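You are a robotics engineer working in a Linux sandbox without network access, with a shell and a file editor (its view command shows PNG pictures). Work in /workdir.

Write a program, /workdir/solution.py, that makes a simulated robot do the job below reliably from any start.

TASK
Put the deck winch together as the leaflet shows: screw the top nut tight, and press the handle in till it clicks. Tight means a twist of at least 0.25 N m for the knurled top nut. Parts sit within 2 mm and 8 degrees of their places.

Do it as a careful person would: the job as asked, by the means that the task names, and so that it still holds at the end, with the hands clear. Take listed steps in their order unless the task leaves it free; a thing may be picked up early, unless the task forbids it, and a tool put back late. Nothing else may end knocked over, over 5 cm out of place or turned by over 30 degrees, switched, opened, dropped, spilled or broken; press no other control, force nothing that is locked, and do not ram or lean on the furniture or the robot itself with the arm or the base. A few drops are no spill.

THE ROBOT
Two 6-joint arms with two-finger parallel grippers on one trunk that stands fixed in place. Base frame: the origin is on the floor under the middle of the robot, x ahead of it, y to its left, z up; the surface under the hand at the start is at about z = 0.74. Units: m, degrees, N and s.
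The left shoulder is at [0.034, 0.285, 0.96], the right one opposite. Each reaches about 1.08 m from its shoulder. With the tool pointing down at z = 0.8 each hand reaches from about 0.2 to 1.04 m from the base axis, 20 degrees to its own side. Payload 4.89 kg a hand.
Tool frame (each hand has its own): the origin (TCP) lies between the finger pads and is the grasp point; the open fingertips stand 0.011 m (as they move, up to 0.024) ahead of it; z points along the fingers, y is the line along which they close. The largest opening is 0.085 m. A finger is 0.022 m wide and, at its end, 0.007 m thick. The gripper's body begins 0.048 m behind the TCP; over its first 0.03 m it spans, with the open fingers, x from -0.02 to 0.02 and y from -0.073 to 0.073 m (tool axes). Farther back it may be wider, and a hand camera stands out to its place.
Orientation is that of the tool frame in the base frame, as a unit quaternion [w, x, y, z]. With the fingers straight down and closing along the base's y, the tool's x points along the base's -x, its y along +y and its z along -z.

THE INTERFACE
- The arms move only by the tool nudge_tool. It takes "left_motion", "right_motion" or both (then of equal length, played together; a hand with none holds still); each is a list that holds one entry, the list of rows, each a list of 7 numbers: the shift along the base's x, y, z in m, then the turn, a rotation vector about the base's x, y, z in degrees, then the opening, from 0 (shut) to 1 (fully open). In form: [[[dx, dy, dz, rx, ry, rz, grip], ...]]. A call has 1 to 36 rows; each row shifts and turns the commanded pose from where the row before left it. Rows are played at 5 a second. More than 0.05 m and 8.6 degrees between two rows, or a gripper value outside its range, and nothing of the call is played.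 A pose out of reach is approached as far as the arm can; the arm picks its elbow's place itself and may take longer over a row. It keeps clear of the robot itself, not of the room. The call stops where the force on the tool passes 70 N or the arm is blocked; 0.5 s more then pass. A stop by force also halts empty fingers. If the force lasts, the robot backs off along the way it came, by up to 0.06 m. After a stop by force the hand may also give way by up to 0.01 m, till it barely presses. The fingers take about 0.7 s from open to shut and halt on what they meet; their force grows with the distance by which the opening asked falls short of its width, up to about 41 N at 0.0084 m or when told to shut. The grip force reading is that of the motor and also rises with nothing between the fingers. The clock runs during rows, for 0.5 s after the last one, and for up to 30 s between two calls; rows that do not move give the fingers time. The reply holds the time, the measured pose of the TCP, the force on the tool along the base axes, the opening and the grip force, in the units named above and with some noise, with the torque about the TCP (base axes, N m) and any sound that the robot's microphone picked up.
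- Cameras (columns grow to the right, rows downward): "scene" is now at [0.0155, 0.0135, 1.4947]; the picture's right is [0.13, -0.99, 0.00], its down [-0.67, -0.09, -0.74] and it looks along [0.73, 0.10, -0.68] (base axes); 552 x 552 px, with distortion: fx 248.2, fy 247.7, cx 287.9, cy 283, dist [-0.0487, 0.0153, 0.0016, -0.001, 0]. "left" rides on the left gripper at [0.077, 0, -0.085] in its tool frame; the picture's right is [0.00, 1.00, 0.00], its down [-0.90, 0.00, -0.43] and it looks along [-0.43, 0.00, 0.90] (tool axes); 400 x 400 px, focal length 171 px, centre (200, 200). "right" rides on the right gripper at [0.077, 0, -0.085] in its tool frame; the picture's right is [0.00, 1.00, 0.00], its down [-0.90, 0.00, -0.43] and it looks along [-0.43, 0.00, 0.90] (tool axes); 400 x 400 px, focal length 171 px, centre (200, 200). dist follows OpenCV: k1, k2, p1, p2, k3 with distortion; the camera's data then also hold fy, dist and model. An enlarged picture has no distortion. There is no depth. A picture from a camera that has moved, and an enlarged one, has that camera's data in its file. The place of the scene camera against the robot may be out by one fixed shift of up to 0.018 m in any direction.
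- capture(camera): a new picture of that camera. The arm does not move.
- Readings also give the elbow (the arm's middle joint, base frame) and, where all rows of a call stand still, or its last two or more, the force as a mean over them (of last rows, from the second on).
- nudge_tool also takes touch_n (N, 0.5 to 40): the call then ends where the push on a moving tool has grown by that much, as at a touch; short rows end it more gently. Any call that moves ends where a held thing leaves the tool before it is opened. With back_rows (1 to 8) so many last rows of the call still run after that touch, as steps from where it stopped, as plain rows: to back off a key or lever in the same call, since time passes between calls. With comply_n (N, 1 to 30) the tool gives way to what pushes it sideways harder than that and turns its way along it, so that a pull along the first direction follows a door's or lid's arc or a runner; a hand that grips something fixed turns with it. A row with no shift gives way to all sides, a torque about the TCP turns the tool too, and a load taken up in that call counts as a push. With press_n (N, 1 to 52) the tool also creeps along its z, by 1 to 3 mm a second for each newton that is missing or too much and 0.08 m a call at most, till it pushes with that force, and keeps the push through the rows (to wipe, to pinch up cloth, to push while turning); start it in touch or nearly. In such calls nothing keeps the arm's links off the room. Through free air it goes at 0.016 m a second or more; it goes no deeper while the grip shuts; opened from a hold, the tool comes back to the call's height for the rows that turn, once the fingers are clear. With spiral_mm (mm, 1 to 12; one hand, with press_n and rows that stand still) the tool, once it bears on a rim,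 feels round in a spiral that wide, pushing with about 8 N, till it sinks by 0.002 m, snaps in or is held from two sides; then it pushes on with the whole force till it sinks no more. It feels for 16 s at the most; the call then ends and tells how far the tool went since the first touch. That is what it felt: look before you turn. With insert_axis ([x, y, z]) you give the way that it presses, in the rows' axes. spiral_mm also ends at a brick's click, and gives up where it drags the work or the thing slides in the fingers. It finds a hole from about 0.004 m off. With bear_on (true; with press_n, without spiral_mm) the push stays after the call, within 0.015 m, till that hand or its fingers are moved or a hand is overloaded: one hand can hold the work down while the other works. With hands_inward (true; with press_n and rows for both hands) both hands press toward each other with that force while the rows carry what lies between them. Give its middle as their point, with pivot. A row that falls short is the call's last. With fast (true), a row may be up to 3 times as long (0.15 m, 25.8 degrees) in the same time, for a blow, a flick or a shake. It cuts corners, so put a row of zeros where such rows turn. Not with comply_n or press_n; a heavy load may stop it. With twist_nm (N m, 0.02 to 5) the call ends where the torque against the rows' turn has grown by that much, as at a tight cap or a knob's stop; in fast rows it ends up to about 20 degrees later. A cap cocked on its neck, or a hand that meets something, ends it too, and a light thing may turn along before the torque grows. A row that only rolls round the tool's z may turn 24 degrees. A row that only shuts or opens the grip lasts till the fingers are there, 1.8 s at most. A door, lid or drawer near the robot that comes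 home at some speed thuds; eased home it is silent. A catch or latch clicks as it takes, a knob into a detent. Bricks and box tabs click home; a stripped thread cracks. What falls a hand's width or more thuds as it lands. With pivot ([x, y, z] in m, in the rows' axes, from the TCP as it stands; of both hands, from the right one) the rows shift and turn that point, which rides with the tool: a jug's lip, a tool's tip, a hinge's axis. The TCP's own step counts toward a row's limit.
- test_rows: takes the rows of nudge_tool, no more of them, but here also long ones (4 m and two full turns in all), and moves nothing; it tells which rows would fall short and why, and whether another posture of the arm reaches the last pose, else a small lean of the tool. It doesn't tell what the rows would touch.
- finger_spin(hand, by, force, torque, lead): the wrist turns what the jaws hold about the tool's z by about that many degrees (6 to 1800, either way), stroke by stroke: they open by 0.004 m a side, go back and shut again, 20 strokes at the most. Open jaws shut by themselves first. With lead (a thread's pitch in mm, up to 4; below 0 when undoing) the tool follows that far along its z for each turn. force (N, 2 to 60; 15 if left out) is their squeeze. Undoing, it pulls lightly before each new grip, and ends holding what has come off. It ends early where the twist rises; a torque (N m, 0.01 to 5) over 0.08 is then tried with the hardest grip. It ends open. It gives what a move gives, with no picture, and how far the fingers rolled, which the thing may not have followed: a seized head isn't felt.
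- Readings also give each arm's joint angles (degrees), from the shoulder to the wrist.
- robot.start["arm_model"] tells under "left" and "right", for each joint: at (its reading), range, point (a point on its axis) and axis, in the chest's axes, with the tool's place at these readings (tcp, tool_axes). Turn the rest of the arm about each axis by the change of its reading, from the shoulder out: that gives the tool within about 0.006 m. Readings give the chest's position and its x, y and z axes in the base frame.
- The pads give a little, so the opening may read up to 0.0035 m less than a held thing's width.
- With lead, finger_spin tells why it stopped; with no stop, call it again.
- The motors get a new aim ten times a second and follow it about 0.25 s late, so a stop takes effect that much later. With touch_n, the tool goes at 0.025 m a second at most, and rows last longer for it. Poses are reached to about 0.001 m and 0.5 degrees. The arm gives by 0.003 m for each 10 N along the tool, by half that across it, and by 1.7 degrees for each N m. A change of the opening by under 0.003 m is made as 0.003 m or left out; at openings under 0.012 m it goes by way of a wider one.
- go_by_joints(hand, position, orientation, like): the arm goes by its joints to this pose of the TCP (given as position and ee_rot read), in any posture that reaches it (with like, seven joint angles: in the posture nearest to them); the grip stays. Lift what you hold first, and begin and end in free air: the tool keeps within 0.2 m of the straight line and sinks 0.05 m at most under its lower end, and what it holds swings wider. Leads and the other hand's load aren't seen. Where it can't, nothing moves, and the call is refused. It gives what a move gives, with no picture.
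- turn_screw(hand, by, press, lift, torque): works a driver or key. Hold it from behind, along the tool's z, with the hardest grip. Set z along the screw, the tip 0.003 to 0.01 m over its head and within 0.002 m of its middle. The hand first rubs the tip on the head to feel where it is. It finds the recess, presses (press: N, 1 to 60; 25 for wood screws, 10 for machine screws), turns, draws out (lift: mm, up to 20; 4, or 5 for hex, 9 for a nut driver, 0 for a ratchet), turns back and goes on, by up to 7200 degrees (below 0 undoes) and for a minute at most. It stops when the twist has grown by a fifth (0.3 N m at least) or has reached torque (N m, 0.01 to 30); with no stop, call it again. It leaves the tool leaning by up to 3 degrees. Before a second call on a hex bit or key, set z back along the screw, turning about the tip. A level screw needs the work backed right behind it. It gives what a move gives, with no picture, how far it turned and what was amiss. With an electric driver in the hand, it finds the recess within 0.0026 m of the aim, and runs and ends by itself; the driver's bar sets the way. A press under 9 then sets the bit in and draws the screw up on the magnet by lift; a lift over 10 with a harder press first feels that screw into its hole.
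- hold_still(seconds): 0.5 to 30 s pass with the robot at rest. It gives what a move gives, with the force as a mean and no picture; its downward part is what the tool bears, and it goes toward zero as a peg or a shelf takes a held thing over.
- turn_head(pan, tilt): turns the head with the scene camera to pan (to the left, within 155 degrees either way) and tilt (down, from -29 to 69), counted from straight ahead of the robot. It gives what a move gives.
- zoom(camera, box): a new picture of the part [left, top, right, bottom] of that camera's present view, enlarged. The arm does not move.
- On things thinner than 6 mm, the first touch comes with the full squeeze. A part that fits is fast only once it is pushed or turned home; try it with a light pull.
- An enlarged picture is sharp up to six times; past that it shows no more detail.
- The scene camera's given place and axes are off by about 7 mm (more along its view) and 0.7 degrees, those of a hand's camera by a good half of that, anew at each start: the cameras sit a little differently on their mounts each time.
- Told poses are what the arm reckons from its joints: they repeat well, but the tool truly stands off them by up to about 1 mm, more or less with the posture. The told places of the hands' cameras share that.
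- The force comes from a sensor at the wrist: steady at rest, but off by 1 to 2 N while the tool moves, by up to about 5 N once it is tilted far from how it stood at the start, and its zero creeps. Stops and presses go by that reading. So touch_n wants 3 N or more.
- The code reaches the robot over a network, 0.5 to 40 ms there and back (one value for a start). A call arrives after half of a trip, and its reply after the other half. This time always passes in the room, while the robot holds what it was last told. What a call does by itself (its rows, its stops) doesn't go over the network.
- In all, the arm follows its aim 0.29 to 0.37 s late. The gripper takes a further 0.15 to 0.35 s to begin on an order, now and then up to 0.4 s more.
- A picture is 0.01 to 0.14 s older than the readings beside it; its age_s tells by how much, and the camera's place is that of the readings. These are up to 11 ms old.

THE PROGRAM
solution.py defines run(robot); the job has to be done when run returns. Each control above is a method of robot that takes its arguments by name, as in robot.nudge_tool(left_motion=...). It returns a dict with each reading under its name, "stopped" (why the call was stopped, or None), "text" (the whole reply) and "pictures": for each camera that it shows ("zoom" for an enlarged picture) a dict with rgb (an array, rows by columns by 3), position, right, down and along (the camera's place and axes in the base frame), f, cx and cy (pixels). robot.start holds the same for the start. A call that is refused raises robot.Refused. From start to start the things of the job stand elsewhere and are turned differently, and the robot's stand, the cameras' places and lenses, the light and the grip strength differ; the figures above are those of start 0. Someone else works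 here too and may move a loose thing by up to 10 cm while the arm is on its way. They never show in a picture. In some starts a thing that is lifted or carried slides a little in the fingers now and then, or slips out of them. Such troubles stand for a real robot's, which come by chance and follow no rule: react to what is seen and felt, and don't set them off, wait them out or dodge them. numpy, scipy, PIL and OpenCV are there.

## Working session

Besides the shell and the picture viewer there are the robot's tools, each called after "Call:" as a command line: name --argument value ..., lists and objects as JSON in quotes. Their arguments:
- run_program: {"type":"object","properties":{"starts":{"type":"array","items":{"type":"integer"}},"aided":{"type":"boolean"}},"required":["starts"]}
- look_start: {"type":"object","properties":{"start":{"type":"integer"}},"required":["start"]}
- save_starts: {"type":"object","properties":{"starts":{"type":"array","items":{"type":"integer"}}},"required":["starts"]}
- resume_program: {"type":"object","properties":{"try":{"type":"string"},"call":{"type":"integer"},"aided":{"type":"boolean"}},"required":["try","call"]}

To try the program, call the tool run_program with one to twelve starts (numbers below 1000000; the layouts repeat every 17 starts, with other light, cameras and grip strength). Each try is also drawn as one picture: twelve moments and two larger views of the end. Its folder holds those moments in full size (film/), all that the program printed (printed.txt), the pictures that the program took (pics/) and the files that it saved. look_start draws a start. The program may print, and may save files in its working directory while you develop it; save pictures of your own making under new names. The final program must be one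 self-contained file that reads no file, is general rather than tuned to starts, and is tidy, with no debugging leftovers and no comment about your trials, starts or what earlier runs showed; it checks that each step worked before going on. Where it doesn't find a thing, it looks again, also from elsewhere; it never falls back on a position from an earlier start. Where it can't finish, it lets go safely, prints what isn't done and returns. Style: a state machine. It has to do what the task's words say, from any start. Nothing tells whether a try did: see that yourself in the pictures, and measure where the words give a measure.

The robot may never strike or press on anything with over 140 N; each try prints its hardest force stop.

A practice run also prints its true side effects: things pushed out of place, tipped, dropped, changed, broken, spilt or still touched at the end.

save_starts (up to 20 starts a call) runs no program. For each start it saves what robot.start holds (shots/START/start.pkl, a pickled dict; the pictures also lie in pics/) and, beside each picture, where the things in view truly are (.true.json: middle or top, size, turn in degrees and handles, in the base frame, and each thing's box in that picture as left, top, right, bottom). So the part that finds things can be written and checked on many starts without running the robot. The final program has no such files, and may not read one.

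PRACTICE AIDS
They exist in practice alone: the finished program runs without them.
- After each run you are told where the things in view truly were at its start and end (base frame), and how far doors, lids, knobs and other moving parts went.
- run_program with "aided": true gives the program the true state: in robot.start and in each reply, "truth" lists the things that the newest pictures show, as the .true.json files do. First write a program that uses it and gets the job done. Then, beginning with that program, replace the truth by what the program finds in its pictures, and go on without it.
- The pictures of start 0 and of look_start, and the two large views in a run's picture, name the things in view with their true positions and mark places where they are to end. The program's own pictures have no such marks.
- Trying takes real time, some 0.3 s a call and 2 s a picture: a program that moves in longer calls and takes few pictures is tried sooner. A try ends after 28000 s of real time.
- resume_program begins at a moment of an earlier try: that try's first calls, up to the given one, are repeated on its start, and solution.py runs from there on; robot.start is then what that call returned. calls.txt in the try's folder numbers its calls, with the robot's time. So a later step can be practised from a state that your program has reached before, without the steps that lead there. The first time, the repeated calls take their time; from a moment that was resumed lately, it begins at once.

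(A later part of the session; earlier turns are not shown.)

```bash
cd /workdir && cat src/d_reach.py src/e_arm.py
```

```text
# ---------------------------------------------------------------- reach and clearance

WIDEST = 0.085
TRUNK = np.linspace([0.08, 0, 0.8], [0.08, 0, 1.5], 8)
JOINT_LIMITS = np.array([(-100, 100), (-60, 100), (7, 150), (-40, 190), (35, 145), (-168, 168)]).T


def links(joints, side):
    """The frames of the elbow, the first and the last wrist joint, and the tool."""
    pan, lift, bend, pitch, sway, roll = joints
    elbow = shift([0.06, 0.42 * side, 0.96]) @ turn(-side * pan * Z) @ turn(lift * Y) @ shift(0.425 * Z)
    wrist = elbow @ turn(bend * Y) @ shift(0.392 * Z) @ turn(-pitch * Y)
    flange = wrist @ shift([0.1, -0.134 * side, 0]) @ turn(side * (sway - 90) * X) @ turn(side * roll * Z)
    return elbow, wrist, flange, flange @ turn(180 * Y) @ shift(0.242 * Z)


def solve(tool, side):
    """The joint angles that bring the tool to a pose; out of reach, the elbow comes out straight."""
    x, y, z = carry(tool, -0.242 * Z) - [0.06, 0.42 * side, 0.96]
    out = np.sqrt(max(x * x + y * y - 0.134 ** 2, 0))
    pan = heading([x, y]) + heading([out, 0.134 * side])
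    hand = turn(-pan * Z)[:3, :3] @ tool[:3, :3] * [-1, 1, -1]
    dip = np.arctan2(hand[0, 2], hand[2, 2])
    out, z = out - 0.1 * np.cos(dip), z + 0.1 * np.sin(dip)
    bend = np.arccos(np.clip((out * out + z * z - 0.425 ** 2 - 0.392 ** 2) / (2 * 0.425 * 0.392), -1, 1))
    lift = np.arctan2(out, z) - np.arctan2(0.392 * np.sin(bend), 0.425 + 0.392 * np.cos(bend))
    sway, roll = np.arcsin(np.clip(-hand[1, 2], -1, 1)), np.arctan2(hand[1, 0], hand[1, 1])
    return np.degrees([-side * np.radians(pan), lift, bend, lift + bend - dip, np.pi / 2 + side * sway, side * roll])


def in_limits(joints):
    return bool(((joints > JOINT_LIMITS[0]) & (joints < JOINT_LIMITS[1])).all())


def strain(joints):
    """How awkward a posture is."""
    if not in_limits(joints):
        return np.inf
    return abs(joints[5]) / 500 + abs(joints[4] - 90) / 150 + 0.7 * ramp(joints[2], 35, 7)


def fingertip(opening):
    """How far the fingertips stand ahead of the TCP."""
    return np.sqrt(0.05715 ** 2 - (opening / 2 - 0.0064) ** 2) - 0.03345


def hand_boxes(opening):
    """The hand as boxes in the tool frame, each given by its low and its high corner."""
    half, tip = opening / 2 / MM, fingertip(opening) / MM
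    finger = [(-11, 11, half, half + 7.5, tip - 38, tip), (-12, 12, half, half + 13.5, tip - 45, tip - 6),
              (-18, 18, half, half + 31, tip - 62, tip - 39), (-20, 20, 0.6 * half + 1.5, max(half + 31, 69), -95, tip - 55)]
    boxes = finger + [(x0, x1, -y1, -y0, z0, z1) for x0, x1, y0, y1, z0, z1 in finger] + [
        (-20, 20, -42, 42, -100, -48), (-38, 38, -38, 38, -170, -98), (-57, -30, -15, 15, -120, -80),
        (65, 101, -16, 16, -116, -80), (38, 75, -16, 16, -126, -100)]
    return np.array(boxes).reshape(-1, 3, 2).transpose(0, 2, 1) * MM


def skeleton(joints, side):
    """Points along the forearm and the wrist, whose skin lies some 0.05 m from them."""
    elbow, wrist, flange, tool = links(joints, side)
    bones = [(elbow[:3, 3], wrist[:3, 3]), carry(wrist, [0.02 * side * Y, -0.134 * side * Y]),
             (carry(wrist, [-0.01, -0.134 * side, 0]), flange[:3, 3]), carry(tool, [-0.265 * Z, -0.19 * Z])]
    return np.concatenate([np.linspace(*bone, count) for bone, count in zip(bones, (9, 5, 4, 3))])


class Clutter:
    """The things that an arm has to keep clear of, how far off their places may be, and how low the hand may go."""

    def __init__(self, bodies, other_arm, doubt=0.0, floor=TABLE):
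        points = np.concatenate([body.points for body in bodies] + [[9 * Z]])
        self.points = points[points[:, 2] > floor + 0.5 * MM]
        self.tree, self.other_arm = KDTree(self.points), KDTree(np.r_[other_arm, TRUNK])
        self.base = next((body for body in bodies if body.shape is BASE), None)
        self.doubt, self.floor, self.horizon = doubt, floor, 0.03 + doubt

    def distance(self, points, radius=0.0):
        return self.tree.query(points, distance_upper_bound=self.horizon + radius)[0].min() - radius - self.doubt

    def hand_height(self, tool, opening):
        return tool[2, 3] + (hand_boxes(opening) * tool[2, :3]).min(1).sum(1).min() - self.floor

    def hand_gap(self, tool, opening):
        near = within(tool, self.points[self.tree.query_ball_point(carry(tool, -0.07 * Z), 0.115 + self.horizon)])
        near = np.ascontiguousarray(near.T, np.float32)
        return min(np.maximum(low[:, None] - near, near - high[:, None]).max(0).min(initial=self.horizon)
                   for low, high in np.float32(hand_boxes(opening))) - self.doubt

    def arm_gap(self, joints, side):
        bones, tool = skeleton(joints, side), links(joints, side)[-1]
        extremes = np.r_[bones, carry(tool, [(0, 0, 0), (0.06, 0, -0.1), (0, 0.03, -0.06), (0, -0.03, -0.06)])]
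        fence = np.maximum(inside_mat(extremes, self.base), extremes[:, 2] - TABLE - 0.25).min() if self.base else 1
        return min(self.distance(bones, 0.05), fence + 0.01, self.other_arm.query(extremes)[0].min() - 0.14)

    def body_gap(self, body):
        points = body.points[::len(body.points) // 400 + 1]
        return min(self.distance(points), points[:, 2].min() - self.floor)


# ---------------------------------------------------------------- one arm with its hand and camera

MOUNT = shift([0.077, 0, -0.085]) @ turn(-25.4 * Y) @ turn(90 * Z)
STILL = np.zeros(6)
BERTH = 0.016
PARKED = np.array([-27, -15, 105, 90, 90, 0.0])


class Trouble(Exception):
    """A step did not work out."""


def picture_frame(picture):
    axes = np.array([picture['right'], picture['down'], picture['along']]).T
    return pose(Rotation.from_matrix(axes).as_matrix(), picture['position'])


def enlarge(robot, camera, whole, point, span):
    """An enlarged picture of so many metres round a point, as the camera tells it."""
    half = np.clip(span / 2 * whole.pixels_per_metre(point), whole.width / 12, whole.width / 2)
    middle = np.clip(whole.project(point)[0], half, whole.width - half)
    picture = robot.zoom(camera=camera, box=np.r_[middle - half, middle + half].tolist())['pictures']['zoom']
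    return View(picture['rgb'], picture['f'], (picture['cx'] - 0.5, picture['cy'] - 0.5), picture_frame(picture))


class Arm:
    """Moves one arm. Its poses are true ones: the arm's own reckoning is put right by the calibration."""

    def __init__(self, robot, name, side):
        self.robot, self.name, self.side = robot, name, side
        self.reply = robot.start
        picture = robot.start['pictures'][name]
        self.lens = picture['rgb'], picture['f'], (picture['cx'], picture['cy'])
        self.aim = self.told
        self.opening = WIDEST
        self.mount, self.joint_errors, self.stand = MOUNT, np.zeros(6), np.eye(4)
        self.bench_tint = None
        self.load = self.partner = None

    def read(self, key):
        return np.asarray(self.reply[f'{self.name}_{key}'], float)

    @property
    def told(self):
        return pose(Rotation.from_quat(np.roll(self.read('ee_rot'), -1)).as_matrix(), self.read('position'))

    def true(self, told):
        return self.stand @ links(solve(told, self.side) + self.joint_errors, self.side)[-1]

    @property
    def tool(self):
        return self.true(self.told)

    @property
    def joints(self):
        return solve(self.tool, self.side)

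    @property
    def width(self):
        return float(np.clip(self.read('gripper_width'), 0, WIDEST))

    @property
    def held(self):
        return self.load.moved(self.tool)

    def order(self, control, **options):
        """Runs a control whose end pose is not known beforehand."""
        self.reply = control(**options)
        self.aim = self.told
        if self.load and 'left the tool' in (self.reply['stopped'] or ''):
            raise Trouble(f'the {self.load.shape.name} slipped out of the hand')
        return self.reply

    def play(self, rows, **options):
        """Plays rows of shifts and turns; tells why they were stopped, if they were."""
        rows = [[*map(float, row), float(self.opening / WIDEST)] for row in rows]
        for first in range(0, len(rows), 36):
            if self.order(self.robot.nudge_tool, **{f'{self.name}_motion': [rows[first:first + 36]]}, **options)['stopped']:
                break
        return self.reply['stopped']

    def follow(self, tools, **options):
        """Goes through a list of poses, one to a row."""
        aims = [self.aim] + [links(solve(inverse(self.stand) @ tool, self.side) - self.joint_errors, self.side)[-1]
                             for tool in tools]
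        rows = [np.r_[after[:3, 3] - before[:3, 3], turn_between(before, after)] for before, after in zip(aims, aims[1:])]
        stopped = self.play(rows + [STILL, STILL], **options)
        if not stopped:
            lag = self.told[:3, 3] - aims[-1][:3, 3]
            if length(lag) > 5 * MM:
                return 'the arm fell short'
            self.aim = shift(0.3 * lag) @ turn_about(aims[-1][:3, 3], 0.3 * turn_between(aims[-1], self.told)) @ aims[-1]
        return stopped

    def glide(self, goal, step=0.012, **options):
        """Goes to a pose in a straight line."""
        start = self.true(self.aim)
        offset, twist = goal[:3, 3] - start[:3, 3], turn_between(start, goal)
        count = int(np.ceil(max(length(offset) / step, length(twist) / 5, 1)))
        return self.follow([shift(offset * part) @ turn_about(start[:3, 3], twist * part) @ start
                            for part in np.arange(1, count + 1) / count], **options)

    def rise(self, height):
        """Goes straight up; after a press, the first go is partly spent on easing the arm."""
        goal = shift(height * Z) @ self.true(self.aim)
        return self.glide(goal) and self.glide(goal)

    def set_opening(self, opening):
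        self.opening = float(np.clip(opening, 0, WIDEST))
        self.play([STILL] * 4)

    def gap(self, joints, clutter):
        tool = links(joints, self.side)[-1]
        return min(clutter.arm_gap(joints, self.side), clutter.hand_gap(tool, self.width),
                   clutter.hand_height(tool, self.width), clutter.body_gap(self.load.moved(tool)) if self.load else 1)

    def raised(self, joints, height):
        while links(joints, self.side)[-1][2, 3] < height and joints[1] > -40:
            joints = joints - [0, 1, 0, 1, 0, 0]
        return joints

    def spaced(self, start, end, fineness=1):
        """Postures from one to another, the first left out, near enough to each other for a row each."""
        tools = [links(joints, self.side)[-1] for joints in np.linspace(start, end, 9)]
        rows = max(max(length(after[:3, 3] - before[:3, 3]) / 0.035, length(turn_between(before, after)) / 7)
                   for before, after in zip(tools, tools[1:]))
        return list(np.linspace(start, end, int(np.ceil(8 * rows * fineness)) + 1)[1:])

    def routes(self, start, end):
        """Ways between two postures, as lists of corners: over the loose things, higher still, and drawn in."""
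        for height in 0.16, 0.22, 0.3, 0.42, 0:
            yield [start, self.raised(start, TABLE + height), self.raised(end, TABLE + height), end]
        for height, far_height in itertools.product((0.32, 0.17, 0), repeat=2):
            drawn_in = [np.r_[joints[0], -10, 100, joints[3] - joints[1] - joints[2] + 90, joints[4:]] for joints in (start, end)]
            yield [start, self.raised(start, TABLE + height), *drawn_in, self.raised(end, TABLE + far_height), end]

    def ways_out(self, tool, clutter):
        """Straight ways from a pose into the open, as lists of postures, the shortest first."""
        start = solve(tool, self.side)
        least = min(self.gap(start, clutter), 0.01) - 1.5 * MM
        level = [unit(np.cross(turn(yaw * Z)[:3, :3] @ tool[:3, 1], Z)) for yaw in range(0, 360, 45)]
        ways = [(unit(direction), [start]) for direction in [Z] + [aside + up * Z for up in (1.5, 0.4, 0) for aside in level]]
        while ways:
            direction, way = ways.pop(0)
            gap, onward = self.gap(way[-1], clutter), solve(shift(0.012 * len(way) * direction) @ tool, self.side)
            if gap > BERTH + 5 * MM:
                yield way
                if len(way) == 1:
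                    return
            elif gap > least and in_limits(onward) and len(way) < 16:
                ways.append((direction, way + [onward]))

    def travel(self, goal, clutter):
        """Goes to a pose by a way that keeps the arm, the hand and its load clear of everything."""
        ends = [list(itertools.islice(self.ways_out(tool, clutter), 4)) for tool in (self.tool, goal)]
        for way_out, way_in in itertools.product(*ends):
            for corners in self.routes(way_out[-1], way_in[-1]):
                legs = [leg for leg in zip(corners, corners[1:]) if length(leg[1] - leg[0])]
                if all(self.gap(joints, clutter) > BERTH for leg in legs for joints in self.spaced(*leg, fineness=3)):
                    postures = way_out + [joints for leg in legs for joints in self.spaced(*leg) + [leg[1]]] + way_in[::-1]
                    if stopped := self.follow([links(joints, self.side)[-1] for joints in postures[1:]]):
                        raise Trouble(f'the {self.name} arm was stopped on its way: {stopped}')
                    return
        raise Trouble(f'there is no clear way for the {self.name} arm')

    def camera(self, tool):
        """What the camera's view would be like at a pose of the tool, with both hands in its way."""
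        screens = [(tool, *box) for box in hand_boxes(self.width)[:9]]
        if self.partner.load:
            screens += [(self.partner.tool, *box) for box in hand_boxes(self.partner.width)]
        return View(*self.lens, tool @ self.mount, screens)

    def photograph(self, point, span, colour_weight=0.8):
        whole = self.camera(self.tool)
        view = enlarge(self.robot, self.name, whole, point, span)
        view.told = pose((view.frame @ inverse(MOUNT))[:3, :3], self.read('position'))
        view.frame, view.screens, view.colour_weight = self.true(view.told) @ self.mount, whole.screens, colour_weight
        self.bench_tint = view.balance(self.bench_tint)
        return view
```

```bash
cd /workdir && cat src/f_bench.py src/g_plan.py
```

```text
# ---------------------------------------------------------------- knowing the bench

def find_screw(view, guess):
    """The pixel of the middle of a pale screw head near a point of the brown plate, or None."""
    steps = np.arange(-40, 41) * 0.4
    across, along = np.meshgrid(steps, steps)
    pale = -sample(view.tint[..., 1], view.project(guess + np.dstack([across, along, 0 * across]) * MM)[0])
    smooth = cv2.GaussianBlur(pale, (0, 0), 6)[26:-26, 26:-26]
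    middle = steps[26:][list(cv2.minMaxLoc(smooth)[3])]
    for _ in range(3):
        radius = np.hypot(across - middle[0], along - middle[1])
        head, plate = pale[radius < 4], pale[(radius > 6.8) & (radius < 8.5)]
        weights = ramp((pale - np.median(plate)) / max(np.median(head) - np.median(plate), 0.2), 0.3, 0.7) * (radius < 7.5)
        if weights.sum() < 1:
            return None
        middle = np.array([np.average(across, weights=weights), np.average(along, weights=weights)])
    pixel = view.project(guess + np.r_[middle, 0] * MM)[0]
    return pixel if head.min() - plate.max() > 0.08 and view.holds(pixel, 12) else None


def sight_line(yaw, tilt):
    """A frame whose z looks down, tilted toward a heading."""
    return turn(yaw * Z) @ turn((180 - tilt) * Y)


def vantages(point, distances):
    """Tool poses from which a hand's camera sees a point, each with its line of sight."""
    for distance, yaw, tilt, lean in itertools.product(distances, range(0, 360, 30), (0, 15, 30, 45, 62), (0, -20)):
        hand, sight = sight_line(yaw, tilt + lean), sight_line(yaw, tilt)[:3, 2]
        yield shift(point - distance * sight - carry(hand, MOUNT[:3, 3])) @ hand, sight


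def along(yaw, tilt):
    """The wish for a certain line of sight."""
    return lambda sight, tool: angle(sight, sight_line(yaw, tilt)[:3, 2]) / 40


def across(view, point):
    """The wish for a line of sight that crosses that of another picture."""
    return lambda sight, tool: abs(angle(sight, point - view.eye) - 45) / 25 + angle(sight, -Z) / 120


def patch(middle, half):
    """Points over a level square."""
    return middle + half * np.array(list(itertools.product((-1, -0.3, 0.3, 1), (-1, -0.3, 0.3, 1), [0])))


def rightside_up(body):
    """The same body in a frame whose z points up where either end will do, and whose y is level if it is round."""
    frame = body.frame
    if frame[2, 2] < 0 and body.shape not in (DRUM, HANDLE):
        frame = frame @ turn_about(body.shape.middle, 180 * X)
    if body.shape.period == ROUND:
        frame = frame @ turn(heading(frame[2, :3]) * Z)
    return Body(body.shape, frame, body.score)


def settle(body, views, others):
    """Fits a part to crossing views; one that stands or lies on a known surface is put exactly on it."""
    sight = unit(body.middle - views[0].eye)
    foot = body.points[:, 2].min()
    trials = [body.moved(shift(sight * (height - foot) / sight[2])) for height in TABLE + np.arange(0, 0.06, 0.003)]
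    trials = [rate(trial, [view.shrunk(body, 70) for view in views], others) for trial in trials]
    free = rightside_up(best_of(refine(trial, views, ANY_WAY, others) for trial in [body] + best_of(trials, 2)))
    up = free.frame[2, :3]
    on_its_flank = turn(np.sign(up[1]) * (90 + PAWL_TAPER) * Z)[:3, 0] if body.shape is PAWL else up * [1, 1, 0]
    for resting, tolerance in (free.axis, 4), (free.frame[:3, :3] @ on_its_flank, 8):
        if angle(resting, Z) < tolerance and body.shape is not HANDLE:
            level = free.moved(turn_about(free.middle, unit(np.cross(resting, Z)) * angle(resting, Z)))
            drop = min(levels(free.middle, body.shape.size / 2, others) - level.points[:, 2].min(), key=abs)
            return fit(level.moved(shift(drop * Z * (abs(drop) < 2 * MM))), views, ON_THE_LEVEL, others)
    return free


KINDS = (DRUM,), (HANDLE,), (SPACER,), (NUT, GEAR), (RING, BEARING), (WASHER,), (AXLE, PAWL)


class Bench:
    """What is known of the things on the bench, and the looking that keeps it true."""

    def __init__(self, robot):
        self.robot = robot
        self.arms = left, right = Arm(robot, 'left', 1), Arm(robot, 'right', -1)
        left.partner, right.partner = right, left
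        self.base = None
        self.furniture, self.loose, self.fitted, self.mirages = [], [], [], []
        self.doubt, self.floor = 0.02, TABLE + 0.12

    def bodies(self, *without):
        return [body for body in [self.base] + self.furniture + self.loose + self.fitted if body and body not in without]

    def clutter(self, arm, *without):
        """What an arm has to avoid. The other arm counts as parked unless it holds something."""
        other = arm.partner
        joints = other.joints if other.load else PARKED
        bones = np.r_[skeleton(joints, other.side), carry(links(joints, other.side)[-1], [-0.03 * Z, 0.05 * X - 0.1 * Z])]
        return Clutter(self.bodies(*without) + ([other.held] if other.load else []), bones, self.doubt, self.floor)

    def park(self, arm):
        if abs(arm.joints - PARKED).max() > 3:
            arm.travel(links(PARKED, arm.side)[-1], self.clutter(arm))

    def go(self, arm, goal):
        if not arm.partner.load:
            self.park(arm.partner)
        arm.travel(goal, self.clutter(arm))

    def look(self, points, span, wish, arms=None, without=(), distances=(0.18, 0.25, 0.33)):
        """A picture of some points from the free place that shows them and best meets a wish about the line of sight."""
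        middle, probes = (points.min(0) + points.max(0)) / 2, points[::len(points) // 60 + 1] + 2 * MM * Z
        clutter = {arm: self.clutter(arm) for arm in arms or self.arms}
        options = [(wish(sight, tool) + ramp(joints[2], 22, 7) + length(joints - arm.joints) / 400
                    + length(tool[:3, 3] - middle), arm, tool, joints)
                   for arm in clutter for tool, sight in vantages(middle, distances)
                   if in_limits(joints := solve(tool, arm.side))]
        others, best = self.bodies(*without), (np.inf, None, None)
        for cost, arm, tool, joints in sorted(options, key=lambda option: option[0]):
            if cost < best[0] and arm.gap(joints, clutter[arm]) > BERTH + 7 * MM:
                cost += 2.5 * (1 - arm.camera(tool).visible(probes, others=others).mean())
                best = min(best, (cost, arm, tool), key=lambda option: option[0])
        _, arm, tool = best
        if not arm:
            raise Trouble('no camera gets a view of the place')
        self.go(arm, tool)
        return arm.photograph(middle, span)

    def look_at(self, body, wish, margin=0.04):
        size = body.shape.size
        return self.look(body.points, size + margin, wish, without=[body], distances=np.array([0.16, 0.23, 0.31]) + size / 2)

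    def overview(self, pan, tilt):
        """Finds the base and what stands round it with the head's camera."""
        self.robot.turn_head(pan=pan, tilt=tilt)
        picture = self.robot.capture(camera='scene')['pictures']['scene']
        whole = View(picture['rgb'], picture['f'], (picture['cx'], picture['cy']), picture_frame(picture))
        view = enlarge(self.robot, 'scene', whole, np.array([0.78, 0, TABLE + 0.04]), 1.2)
        view.balance()
        self.base, self.furniture = next(iter(take_stock([BASE], [view], [])), None), []
        for shapes in [BOARD], [LEAFLET, LEAFLET]:
            self.furniture += take_stock(shapes, [view], self.bodies())
        return self.base and len(self.furniture) == 3

    def sight_screws(self, arm, yaw, tilt):
        """Pictures the base, moves the known things to where it shows, and lists the screws seen."""
        wanted = sight_line(yaw * arm.side, tilt)
        view = self.look(patch(carry(self.base.frame, 0.025 * Z), 0.07), 0.25 + self.doubt, arms=[arm],
                         wish=lambda sight, tool: (angle(sight, wanted[:3, 2]) + angle(tool[:3, 1], wanted[:3, 1])) / 40,
                         distances=(0.22, 0.28, 0.34))
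        seen = refine(slide(self.base, view.shrunk(self.base, 100), 0.01 + 2 * self.doubt), [view], ON_THE_LEVEL, ())
        if seen.score < LIKELY:
            return []
        self.furniture = [body.moved(shift(seen.middle - self.base.middle)) for body in self.furniture]
        self.base = seen
        return [(arm, view, carry(seen.frame, screw), pixel) for screw in SCREWS
                if (pixel := find_screw(view, carry(seen.frame, screw))) is not None]

    def calibrate(self, sightings):
        """Finds the base exactly, and with it the errors of the cameras' mounts and of the joints."""
        guess = Body(BASE, shift(self.base.frame[:3, 3]) @ turn(wrap(heading(self.base.frame[:3, 0]), 180) * Z))
        screws = [SCREWS[length(carry(guess.frame, SCREWS) - place).argmin()] for _, _, place, _ in sightings]
        spreads = np.array([99, 99, 99, 0.5] + 2 * (3 * [6] + 3 * [0.6] + 5 * [0.08]))

        def misfits(unknowns):
            self.base = Body(BASE, guess.frame @ shift(np.r_[unknowns[:2], 0] * MM) @ turn(unknowns[2] * Z))
            for arm, errors in zip(self.arms, unknowns[4:].reshape(2, -1)):
                arm.stand, arm.mount = shift(unknowns[3] * MM * Z), shift(errors[:3] * MM) @ MOUNT @ turn(errors[3:6])
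                arm.joint_errors = np.r_[errors[6:], 0]
            for arm, view in {sighting[:2] for sighting in sightings}:
                view.frame = arm.true(view.told) @ arm.mount
            gaps = [view.project(carry(self.base.frame, screw))[0] - pixel
                    for screw, (_, view, _, pixel) in zip(screws, sightings)]
            return np.r_[unknowns / spreads, np.ravel(gaps) / 0.25]

        solution = least_squares(misfits, 0 * spreads, loss='soft_l1', f_scale=2)
        fitting = length(misfits(solution.x)[len(spreads):].reshape(-1, 2)) < 4
        self.furniture = [body.moved(shift(self.base.middle - guess.middle)) for body in self.furniture]
        views, yaw = {sighting[1] for sighting in sightings}, heading(self.base.frame[:3, 0])
        frames = [shift(self.base.frame[:3, 3]) @ turn(wrap(yaw + quarter, 180) * Z) for quarter in (0, 90)]
        self.base = Body(BASE, best_of(rate(Body(SEATS, frame), views) for frame in frames).frame)
        witnesses = [sighting[0] for sighting, fits in zip(sightings, fitting) if fits]
        return all(witnesses.count(arm) >= 13 for arm in self.arms)

    def sweep(self, yaw, tilt):
        """Pictures of the whole work area."""
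        tiles = [(-0.27, 0.4), (-0.03, 0.4), (0.16, 0.36), (0.19, 0.12), (-0.03, 0.14), (-0.27, 0.14)]
        return [self.look(patch(carry(self.base.frame, [x, y * arm.side, 0.02]), 0.06), 0.36, along(yaw * arm.side, tilt),
                          [arm], distances=(0.3, 0.36, 0.42)) for arm in self.arms for x, y in tiles]

    def rounds(self, place):
        """Ever wider sets of pictures in which to look for something last known at a place."""
        if place is not None:
            area = patch(np.r_[place[:2], TABLE + 0.02], 0.06)
            yield [self.look(area, 0.32, along(0, 0), distances=(0.26, 0.32, 0.38))]
            yield [self.look(area, 0.3, along(yaw, 35), distances=(0.26, 0.32, 0.38)) for yaw in (80, -80)]
        yield self.sweep(0, 0)
        area = patch(carry(self.base.frame, [0.08, 0, 0.02]), 0.06)
        yield [self.look(area, 0.32, along(yaw, 35), distances=(0.26, 0.32, 0.38)) for yaw in (80, -80)]
        yield self.sweep(-60, 30)

    def search(self, wanted, place=None):
        """Looks for parts, again and from elsewhere, till as many lie known on the bench as are wanted."""
        for views in self.rounds(place):
            if self.doubt:
                self.furniture = [refine(body, views, ON_THE_LEVEL, self.bodies(body)) for body in self.furniture]
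                self.doubt = 0.0
            for kind in KINDS:
                self.identify([shape for shape in wanted if shape in kind], views)
                if HANDLE in kind and not any(body.shape is REST for body in self.furniture):
                    self.furniture += take_stock([REST], views, self.bodies())
            if not self.missing(wanted):
                break
        self.floor = TABLE

    def identify(self, wanted, views):
        """Takes a closer look at the patches in the views that are most like the wanted parts, till all are found."""
        visited = []
        for tipped in False, True:
            missing = self.missing(wanted)
            leads = [recognise(shape, TUMBLED[shape] if tipped else UPRIGHT, pixel, view, self.bodies())
                     for view in views if missing for pixel in spots(view, missing, self.bodies()) for shape in set(missing)]
            most_looks = len(visited) + len(missing) + 2
            for lead in sorted(leads, key=lambda lead: -lead.score):
                size, missing = lead.shape.size, self.missing(wanted)
                taken = visited + [body.middle for body in self.loose if body.shape in wanted]
                if (lead.shape in missing and lead.score > (0.3 if tipped else 0.38) and len(visited) < most_looks
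                        and all(length((lead.middle - place)[:2]) > min(size / 3, 0.03) for place in taken)):
                    visited.append(lead.middle)
                    closer = self.look_at(lead, along(0, 0), margin=0.04 + size / 2)
                    self.loose += [body for body in take_stock(missing, [closer], self.bodies())
                                   if not any(other.shape is body.shape and clash(body, other) for other in self.mirages)]

    def missing(self, wanted):
        return [shape for shape in dict.fromkeys(wanted) for _ in range(wanted.count(shape) - len(self.lying(shape)))]

    def lying(self, shape):
        return [body for body in self.loose if body.shape is shape]

    def study(self, part):
        """Measures a part from close by. Gives it with its pictures, or None if it is not there."""
        others = self.bodies(part)
        views = [self.look_at(part, along(0, 0))]
        seen = refine(slide(part, views[0].shrunk(part, 80), 0.012, others), views, ON_THE_LEVEL, others)
        if seen.score < SURE:
            seen = best_of([seen] + take_stock([part.shape], views, others))
        if seen.score > 0.8 * LIKELY:
            views.append(self.look_at(part, across(views[0], seen.middle)))
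            seen = settle(seen, views, others)
        if 0.8 * LIKELY < seen.score < SURE:
            seen = best_of([seen] + [settle(rival, views[::-1], others) for rival in take_stock([part.shape], views[1:], others)])
        self.loose.remove(part)
        if seen.score < LIKELY:
            self.mirages.append(part)
            return None, views
        self.loose.insert(0, seen)
        return seen, views

    def load_unmoved(self, arm):
        """Whether, as far as the hand's own camera can tell, the held part sits as it was taken."""
        held, tool, others = arm.held, arm.tool, self.bodies()
        view = arm.photograph(held.middle, held.shape.size + 0.025, colour_weight=0.2)
        if Outline(held, view, others).share < 0.4:
            return True
        sight = unit(held.middle - view.eye)
        axes = pose(np.array([np.cross(tool[:3, 1], sight), tool[:3, 1], sight]).T)
        small = view.shrunk(held, 70)
        slips = [rate(held.moved(shift(offset * MM * axes[:3, 0])), [small], others) for offset in range(-8, 9)]
        seen = best_of(refine(guess, [view], freedom((10, 2, 0), (2, 5, 2), axes), others) for guess in (held, best_of(slips)))
        return seen.score > LIKELY and close_to(seen, held, 1.2 * MM, 4)

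    def gauge_load(self, arm):
        """Measures with both hands' cameras how the held part sits in the fingers."""
        held, tool, others, size = arm.held, arm.tool, self.bodies(), arm.load.shape.size
        views = [arm.photograph(held.middle, size + 0.04, colour_weight=0.2)]
        views.append(self.look(held.points, size + 0.04, across(views[0], held.middle), [arm.partner],
                               distances=np.array([0.2, 0.27, 0.34]) + size / 2))
        small, pads = [view.shrunk(held, 40) for view in views], carry(tool, 0.015 * Z)
        slips = [rate(held.moved(shift(tool[:3, :3] @ [x, 0, z] * MM) @ turn_about(pads, tilt * tool[:3, 1])), small, others)
                 for x, z, tilt in itertools.product(range(-8, 9, 2), range(-4, 11, 2), range(-30, 31, 10))]
        held = best_of(refine(guess, views, ANY_WAY, others) for guess in [held] + best_of(slips, 4))
        if held.shape is HANDLE:
            hub = held.points[length(held.points - held.frame[:3, 3]) < 0.035]
            views += [self.look(hub, 0.11, along(yaw * arm.partner.side, 62), [arm.partner]) for yaw in (-90, 10)]
            held = fit(refine(held, views, ANY_WAY, others), views, ANY_WAY, others)
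        self.park(arm.partner)
        return held.moved(inverse(tool))

# ---------------------------------------------------------------- the leaflet's steps, and how to hold each part

@dataclass(eq=False)
class Grasp:
    """A pose of the tool in a part's frame, the part's width between the pads, and how poor a hold that is."""
    frame: np.ndarray
    width: float
    cost: float = 0.0


LEANS = ((0, 0), (0, 5), (3, 6), (10, 0), (20, 3), (30, 6), (38, 7), (46, 7))


def pinches(width, low, at=0, azimuths=(0,), leans=LEANS, cost=0.0, lie=np.eye(4)):
    """Grasps across an upright line of a part, with the pads' lowest corner so many mm above its foot.

    Each lean of the tool comes with the mm by which that line passes the middle of the fingertips.
    """
    grasps = []
    for azimuth, (lean, aside) in itertools.product(azimuths, sorted({*leans, *((-a, -b) for a, b in leans)})):
        height = low + (11 * np.sign(lean) - aside) * np.sin(np.radians(lean))
        frame = shift(np.array([at, 0, height]) * MM) @ sight_line(azimuth, lean) @ shift([-aside * MM, 0, -fingertip(width * MM)])
        grasps.append(Grasp(inverse(lie) @ frame, width * MM, cost + abs(lean) / 60 + abs(aside) / 30))
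    return grasps


def on_its_side(roll, middle):
    """The pose of a part rolled about its x, with the section at so many mm of its height brought to the origin."""
    return turn(roll * X) @ shift(-middle * MM * Z)


LOW_LEANS = ((0, 0), (0, 7.5), (20, -4), (20, 7.5), (35, -6))
PAWL_ON_FLANK = turn(PAWL_TAPER * Y) @ on_its_side(90, 10)
GRASPS = {
    AXLE: (pinches(10, 12.5) + pinches(10, 6, leans=[(32, -6.3), (44, -5.5)], cost=0.5)
           + pinches(10, -3.8, 0, [0], LOW_LEANS, 0.3, turn(90 * Z) @ on_its_side(90, 14))
           + pinches(28, -3.8, 0, [0], LOW_LEANS, 0.4, on_its_side(90, 14))),
    GEAR: pinches(28.2, 2.5, azimuths=[15]),
    PAWL: (pinches(17.6, 10, 4.25, (90, -90)) + pinches(9, 8, 0, (0, 180), cost=0.5)
           + pinches(17.2, 2.8, 4.25, (73.5, 106.5, -73.5, -106.5), [(32, -7.9)], cost=1)
           + pinches(20, -3.8, 1, (0, 180), LOW_LEANS, 0.3, PAWL_ON_FLANK)
           + pinches(17.2, -4.2, 4, (90, -90), LOW_LEANS, 1, PAWL_ON_FLANK)),
    WASHER: pinches(42.5, 0),
    BEARING: pinches(36, 6) + pinches(36, 13, cost=0.1),
    SPACER: pinches(34, 2.5),
    DRUM: pinches(60, 66) + pinches(60, 66, leans=[(60, 7)], cost=0.5),
    RING: pinches(58, 1.5),
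    NUT: pinches(39.5, 2.5),
    HANDLE: (pinches(20.5, 19, 55, (0, 180)) + pinches(26.4, 60, CRANK, (90, -90), [(0, 0), (20, 0), (35, 0), (46, 0), (55, 0)], 0.6)
             + [grasp for roll in (90, -90) for grasp in pinches(12, -9, 90, (0, 180), lie=on_its_side(roll, 29))])}
POOREST_FOR_SEATING = {NUT: 0, PAWL: 0.99}


@cache
def likenesses(shape):
    """The turns that leave a part looking the same."""
    spins = [turn(degrees * Z) for degrees in range(0, 360, shape.period or 15)]
    return spins if shape in (DRUM, HANDLE) else spins + [turn_about(shape.middle, 180 * X) @ spin for spin in spins]


@dataclass(eq=False)
class Goal:
    """Where a part is to be put, how far above that it starts to go in or on, and what is left to do from there."""
    body: Body
    entry: float = 0.0
    cost: float = 0.0


@dataclass(eq=False)
class Step:
    """A part's seat on the base, and the height at which it starts to go in or on, in mm."""
    shape: Shape
    place: tuple
    mouth: float = 133.5
    yaw: float = 0

    def goal(self, base):
        seat = Body(self.shape, base.frame @ shift(np.array(self.place) * MM) @ turn(self.yaw * Z))
        return Goal(seat, (self.mouth - self.place[2]) * MM)


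STEPS = [Step(AXLE, (0, 32, 24), 34), Step(AXLE, (0, -32, 24), 34),
         Step(GEAR, (0, 32, 34), 52), Step(GEAR, (0, -32, 34), 52),
         Step(PAWL, (33, 0, 24), 32, -90), Step(PAWL, (-33, 0, 24), 32, 90),
         Step(WASHER, (0, 0, 50)), Step(BEARING, (0, 0, 55)), Step(SPACER, (0, 0, 77)), Step(BEARING, (0, 0, 89)),
         Step(DRUM, (0, 0, 25)), Step(RING, (0, 0, 113)), Step(NUT, (0, 0, 121.3)), Step(HANDLE, (0, 0, 116), yaw=-90)]
HOVER = 0.025


@dataclass
class Stance:
    """A pose of the tool at a part, how far the jaws can open there, and how awkward it is."""
    tool: np.ndarray = None
    opening: float = 0.0
    cost: float = np.inf

    def __bool__(self):
        return self.tool is not None


@dataclass
class Transfer:
    """A way to take a part and put it somewhere else."""
    arm: Arm = None
    grasp: Grasp = None
    goal: Goal = None
    pick: Stance = None
    put: Stance = None
    cost: float = np.inf

    def __bool__(self):
        return self.arm is not None


def best_stance(arm, clutter, body, grasp, rise, slacks, bound=np.inf):
    """The least awkward way for a hand to come straight down on a grasp of a body, if one costs less than the bound."""
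    best = Stance(cost=bound)
    tools = [tool for likeness in likenesses(body.shape) if (tool := body.frame @ likeness @ grasp.frame)[2, 2] < -0.4]
    for cost, tool in sorted(((strain(solve(tool, arm.side)), tool) for tool in tools), key=lambda option: option[0]):
        if cost >= best.cost:
            break
        lifted = [shift(height * Z) @ tool for height in np.linspace(0, rise, int(rise / 0.02) + 2)]
        postures = [solve(place, arm.side) for place in lifted]
        if (clutter.hand_height(tool, grasp.width) < 0.4 * MM
                or not all(in_limits(joints) and clutter.arm_gap(joints, arm.side) > 0.012 for joints in postures)):
            continue
        cost += 0.5 * (clutter.distance(carry(lifted[-1], np.linspace(0.3, 1, 12)[:, None] * MOUNT[:3, 3])) < 6 * MM)
        for rank, slack in enumerate(slacks):
            opening, gap = min(grasp.width + slack, WIDEST), np.inf
            for place, width in [(place, opening) for place in lifted] + [(tool, grasp.width)]:
                gap = min(gap, clutter.hand_gap(place, width))
                total = cost + 0.25 * rank + 0.6 * ramp(gap, 4 * MM, MM)
                if gap < 0.7 * MM or total >= best.cost:
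                    break
            else:
                best = Stance(tool, opening, total)
    return best


def pick_stance(arm, clutter, part, grasp, bound=np.inf):
    return best_stance(arm, clutter, part, grasp, 2 * HOVER, (0.016, 0.010, 0.005), bound)


def put_stance(arm, clutter, goal, grasp, bound=np.inf):
    return best_stance(arm, clutter, goal.body, grasp, goal.entry + HOVER, (0.007,), bound)


def best_transfer(clutter, part, goals):
    """The best way for either arm to carry a part to one of the goals in one hold."""
    best = Transfer()
    for grasp, arm in itertools.product(sorted(GRASPS[part.shape], key=lambda grasp: grasp.cost), clutter):
        if pick := pick_stance(arm, clutter[arm], part, grasp, best.cost - grasp.cost - 0.05):
            for goal in goals:
                too_poor = goal.entry and grasp.cost > POOREST_FOR_SEATING.get(part.shape, np.inf)
                spent = grasp.cost + pick.cost + goal.cost
                if not too_poor and (put := put_stance(arm, clutter[arm], goal, grasp, best.cost - spent - 0.05)):
                    best = Transfer(arm, grasp, goal, pick, put, spent + put.cost)
    return best


def free_spot(bench, part):
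    """A place on the bench, within reach of both hands, with room round it for a part."""
    places = np.array(list(itertools.product(np.arange(0.5, 0.72, 0.02), np.arange(-0.24, 0.25, 0.02), [TABLE])))
    room = KDTree(np.concatenate([body.points[::5, :2] for body in bench.bodies(part)])).query(places[:, :2])[0]
    return places[(np.minimum(room, part.shape.size / 2 + 0.07) - 0.1 * length(places - bench.base.middle)).argmax()]


def as_it_lies(part, spot):
    """Goals that leave a part tipped as it is, at a spot and headed in various ways."""
    foot = np.r_[part.middle[:2], part.points[:, 2].min()]
    return [Goal(part.moved(shift(spot) @ turn(yaw * Z) @ shift(-foot))) for yaw in range(0, 360, 30)]


def upright_halts(part, spot, seat):
    """Goals at which a part stands upright to be taken anew: on the bench or, for the handle, in its socket."""
    if part.shape is HANDLE:
        return [Goal(Body(HANDLE, seat.body.frame @ turn(yaw * Z)), seat.entry) for yaw in range(-180, 0, 30)]
    return [Goal(Body(part.shape, shift(spot) @ turn(yaw * Z))) for yaw in range(0, max(part.shape.period, 1), 45)]


def plan(bench, part, seat):
    """The next transfer on a part's way to its seat, with as few halts on that way as may be."""
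    clutter = {arm: bench.clutter(arm, part) for arm in bench.arms}
    spot, goals = free_spot(bench, part), [seat]
    for halts in [], upright_halts(part, spot, seat), as_it_lies(part, spot):
        for halt in halts:
            halt.cost = 1 + best_transfer(clutter, halt.body, goals).cost
        goals += [halt for halt in halts if halt.cost < np.inf]
        if transfer := best_transfer(clutter, part, goals):
            break
    return transfer
```

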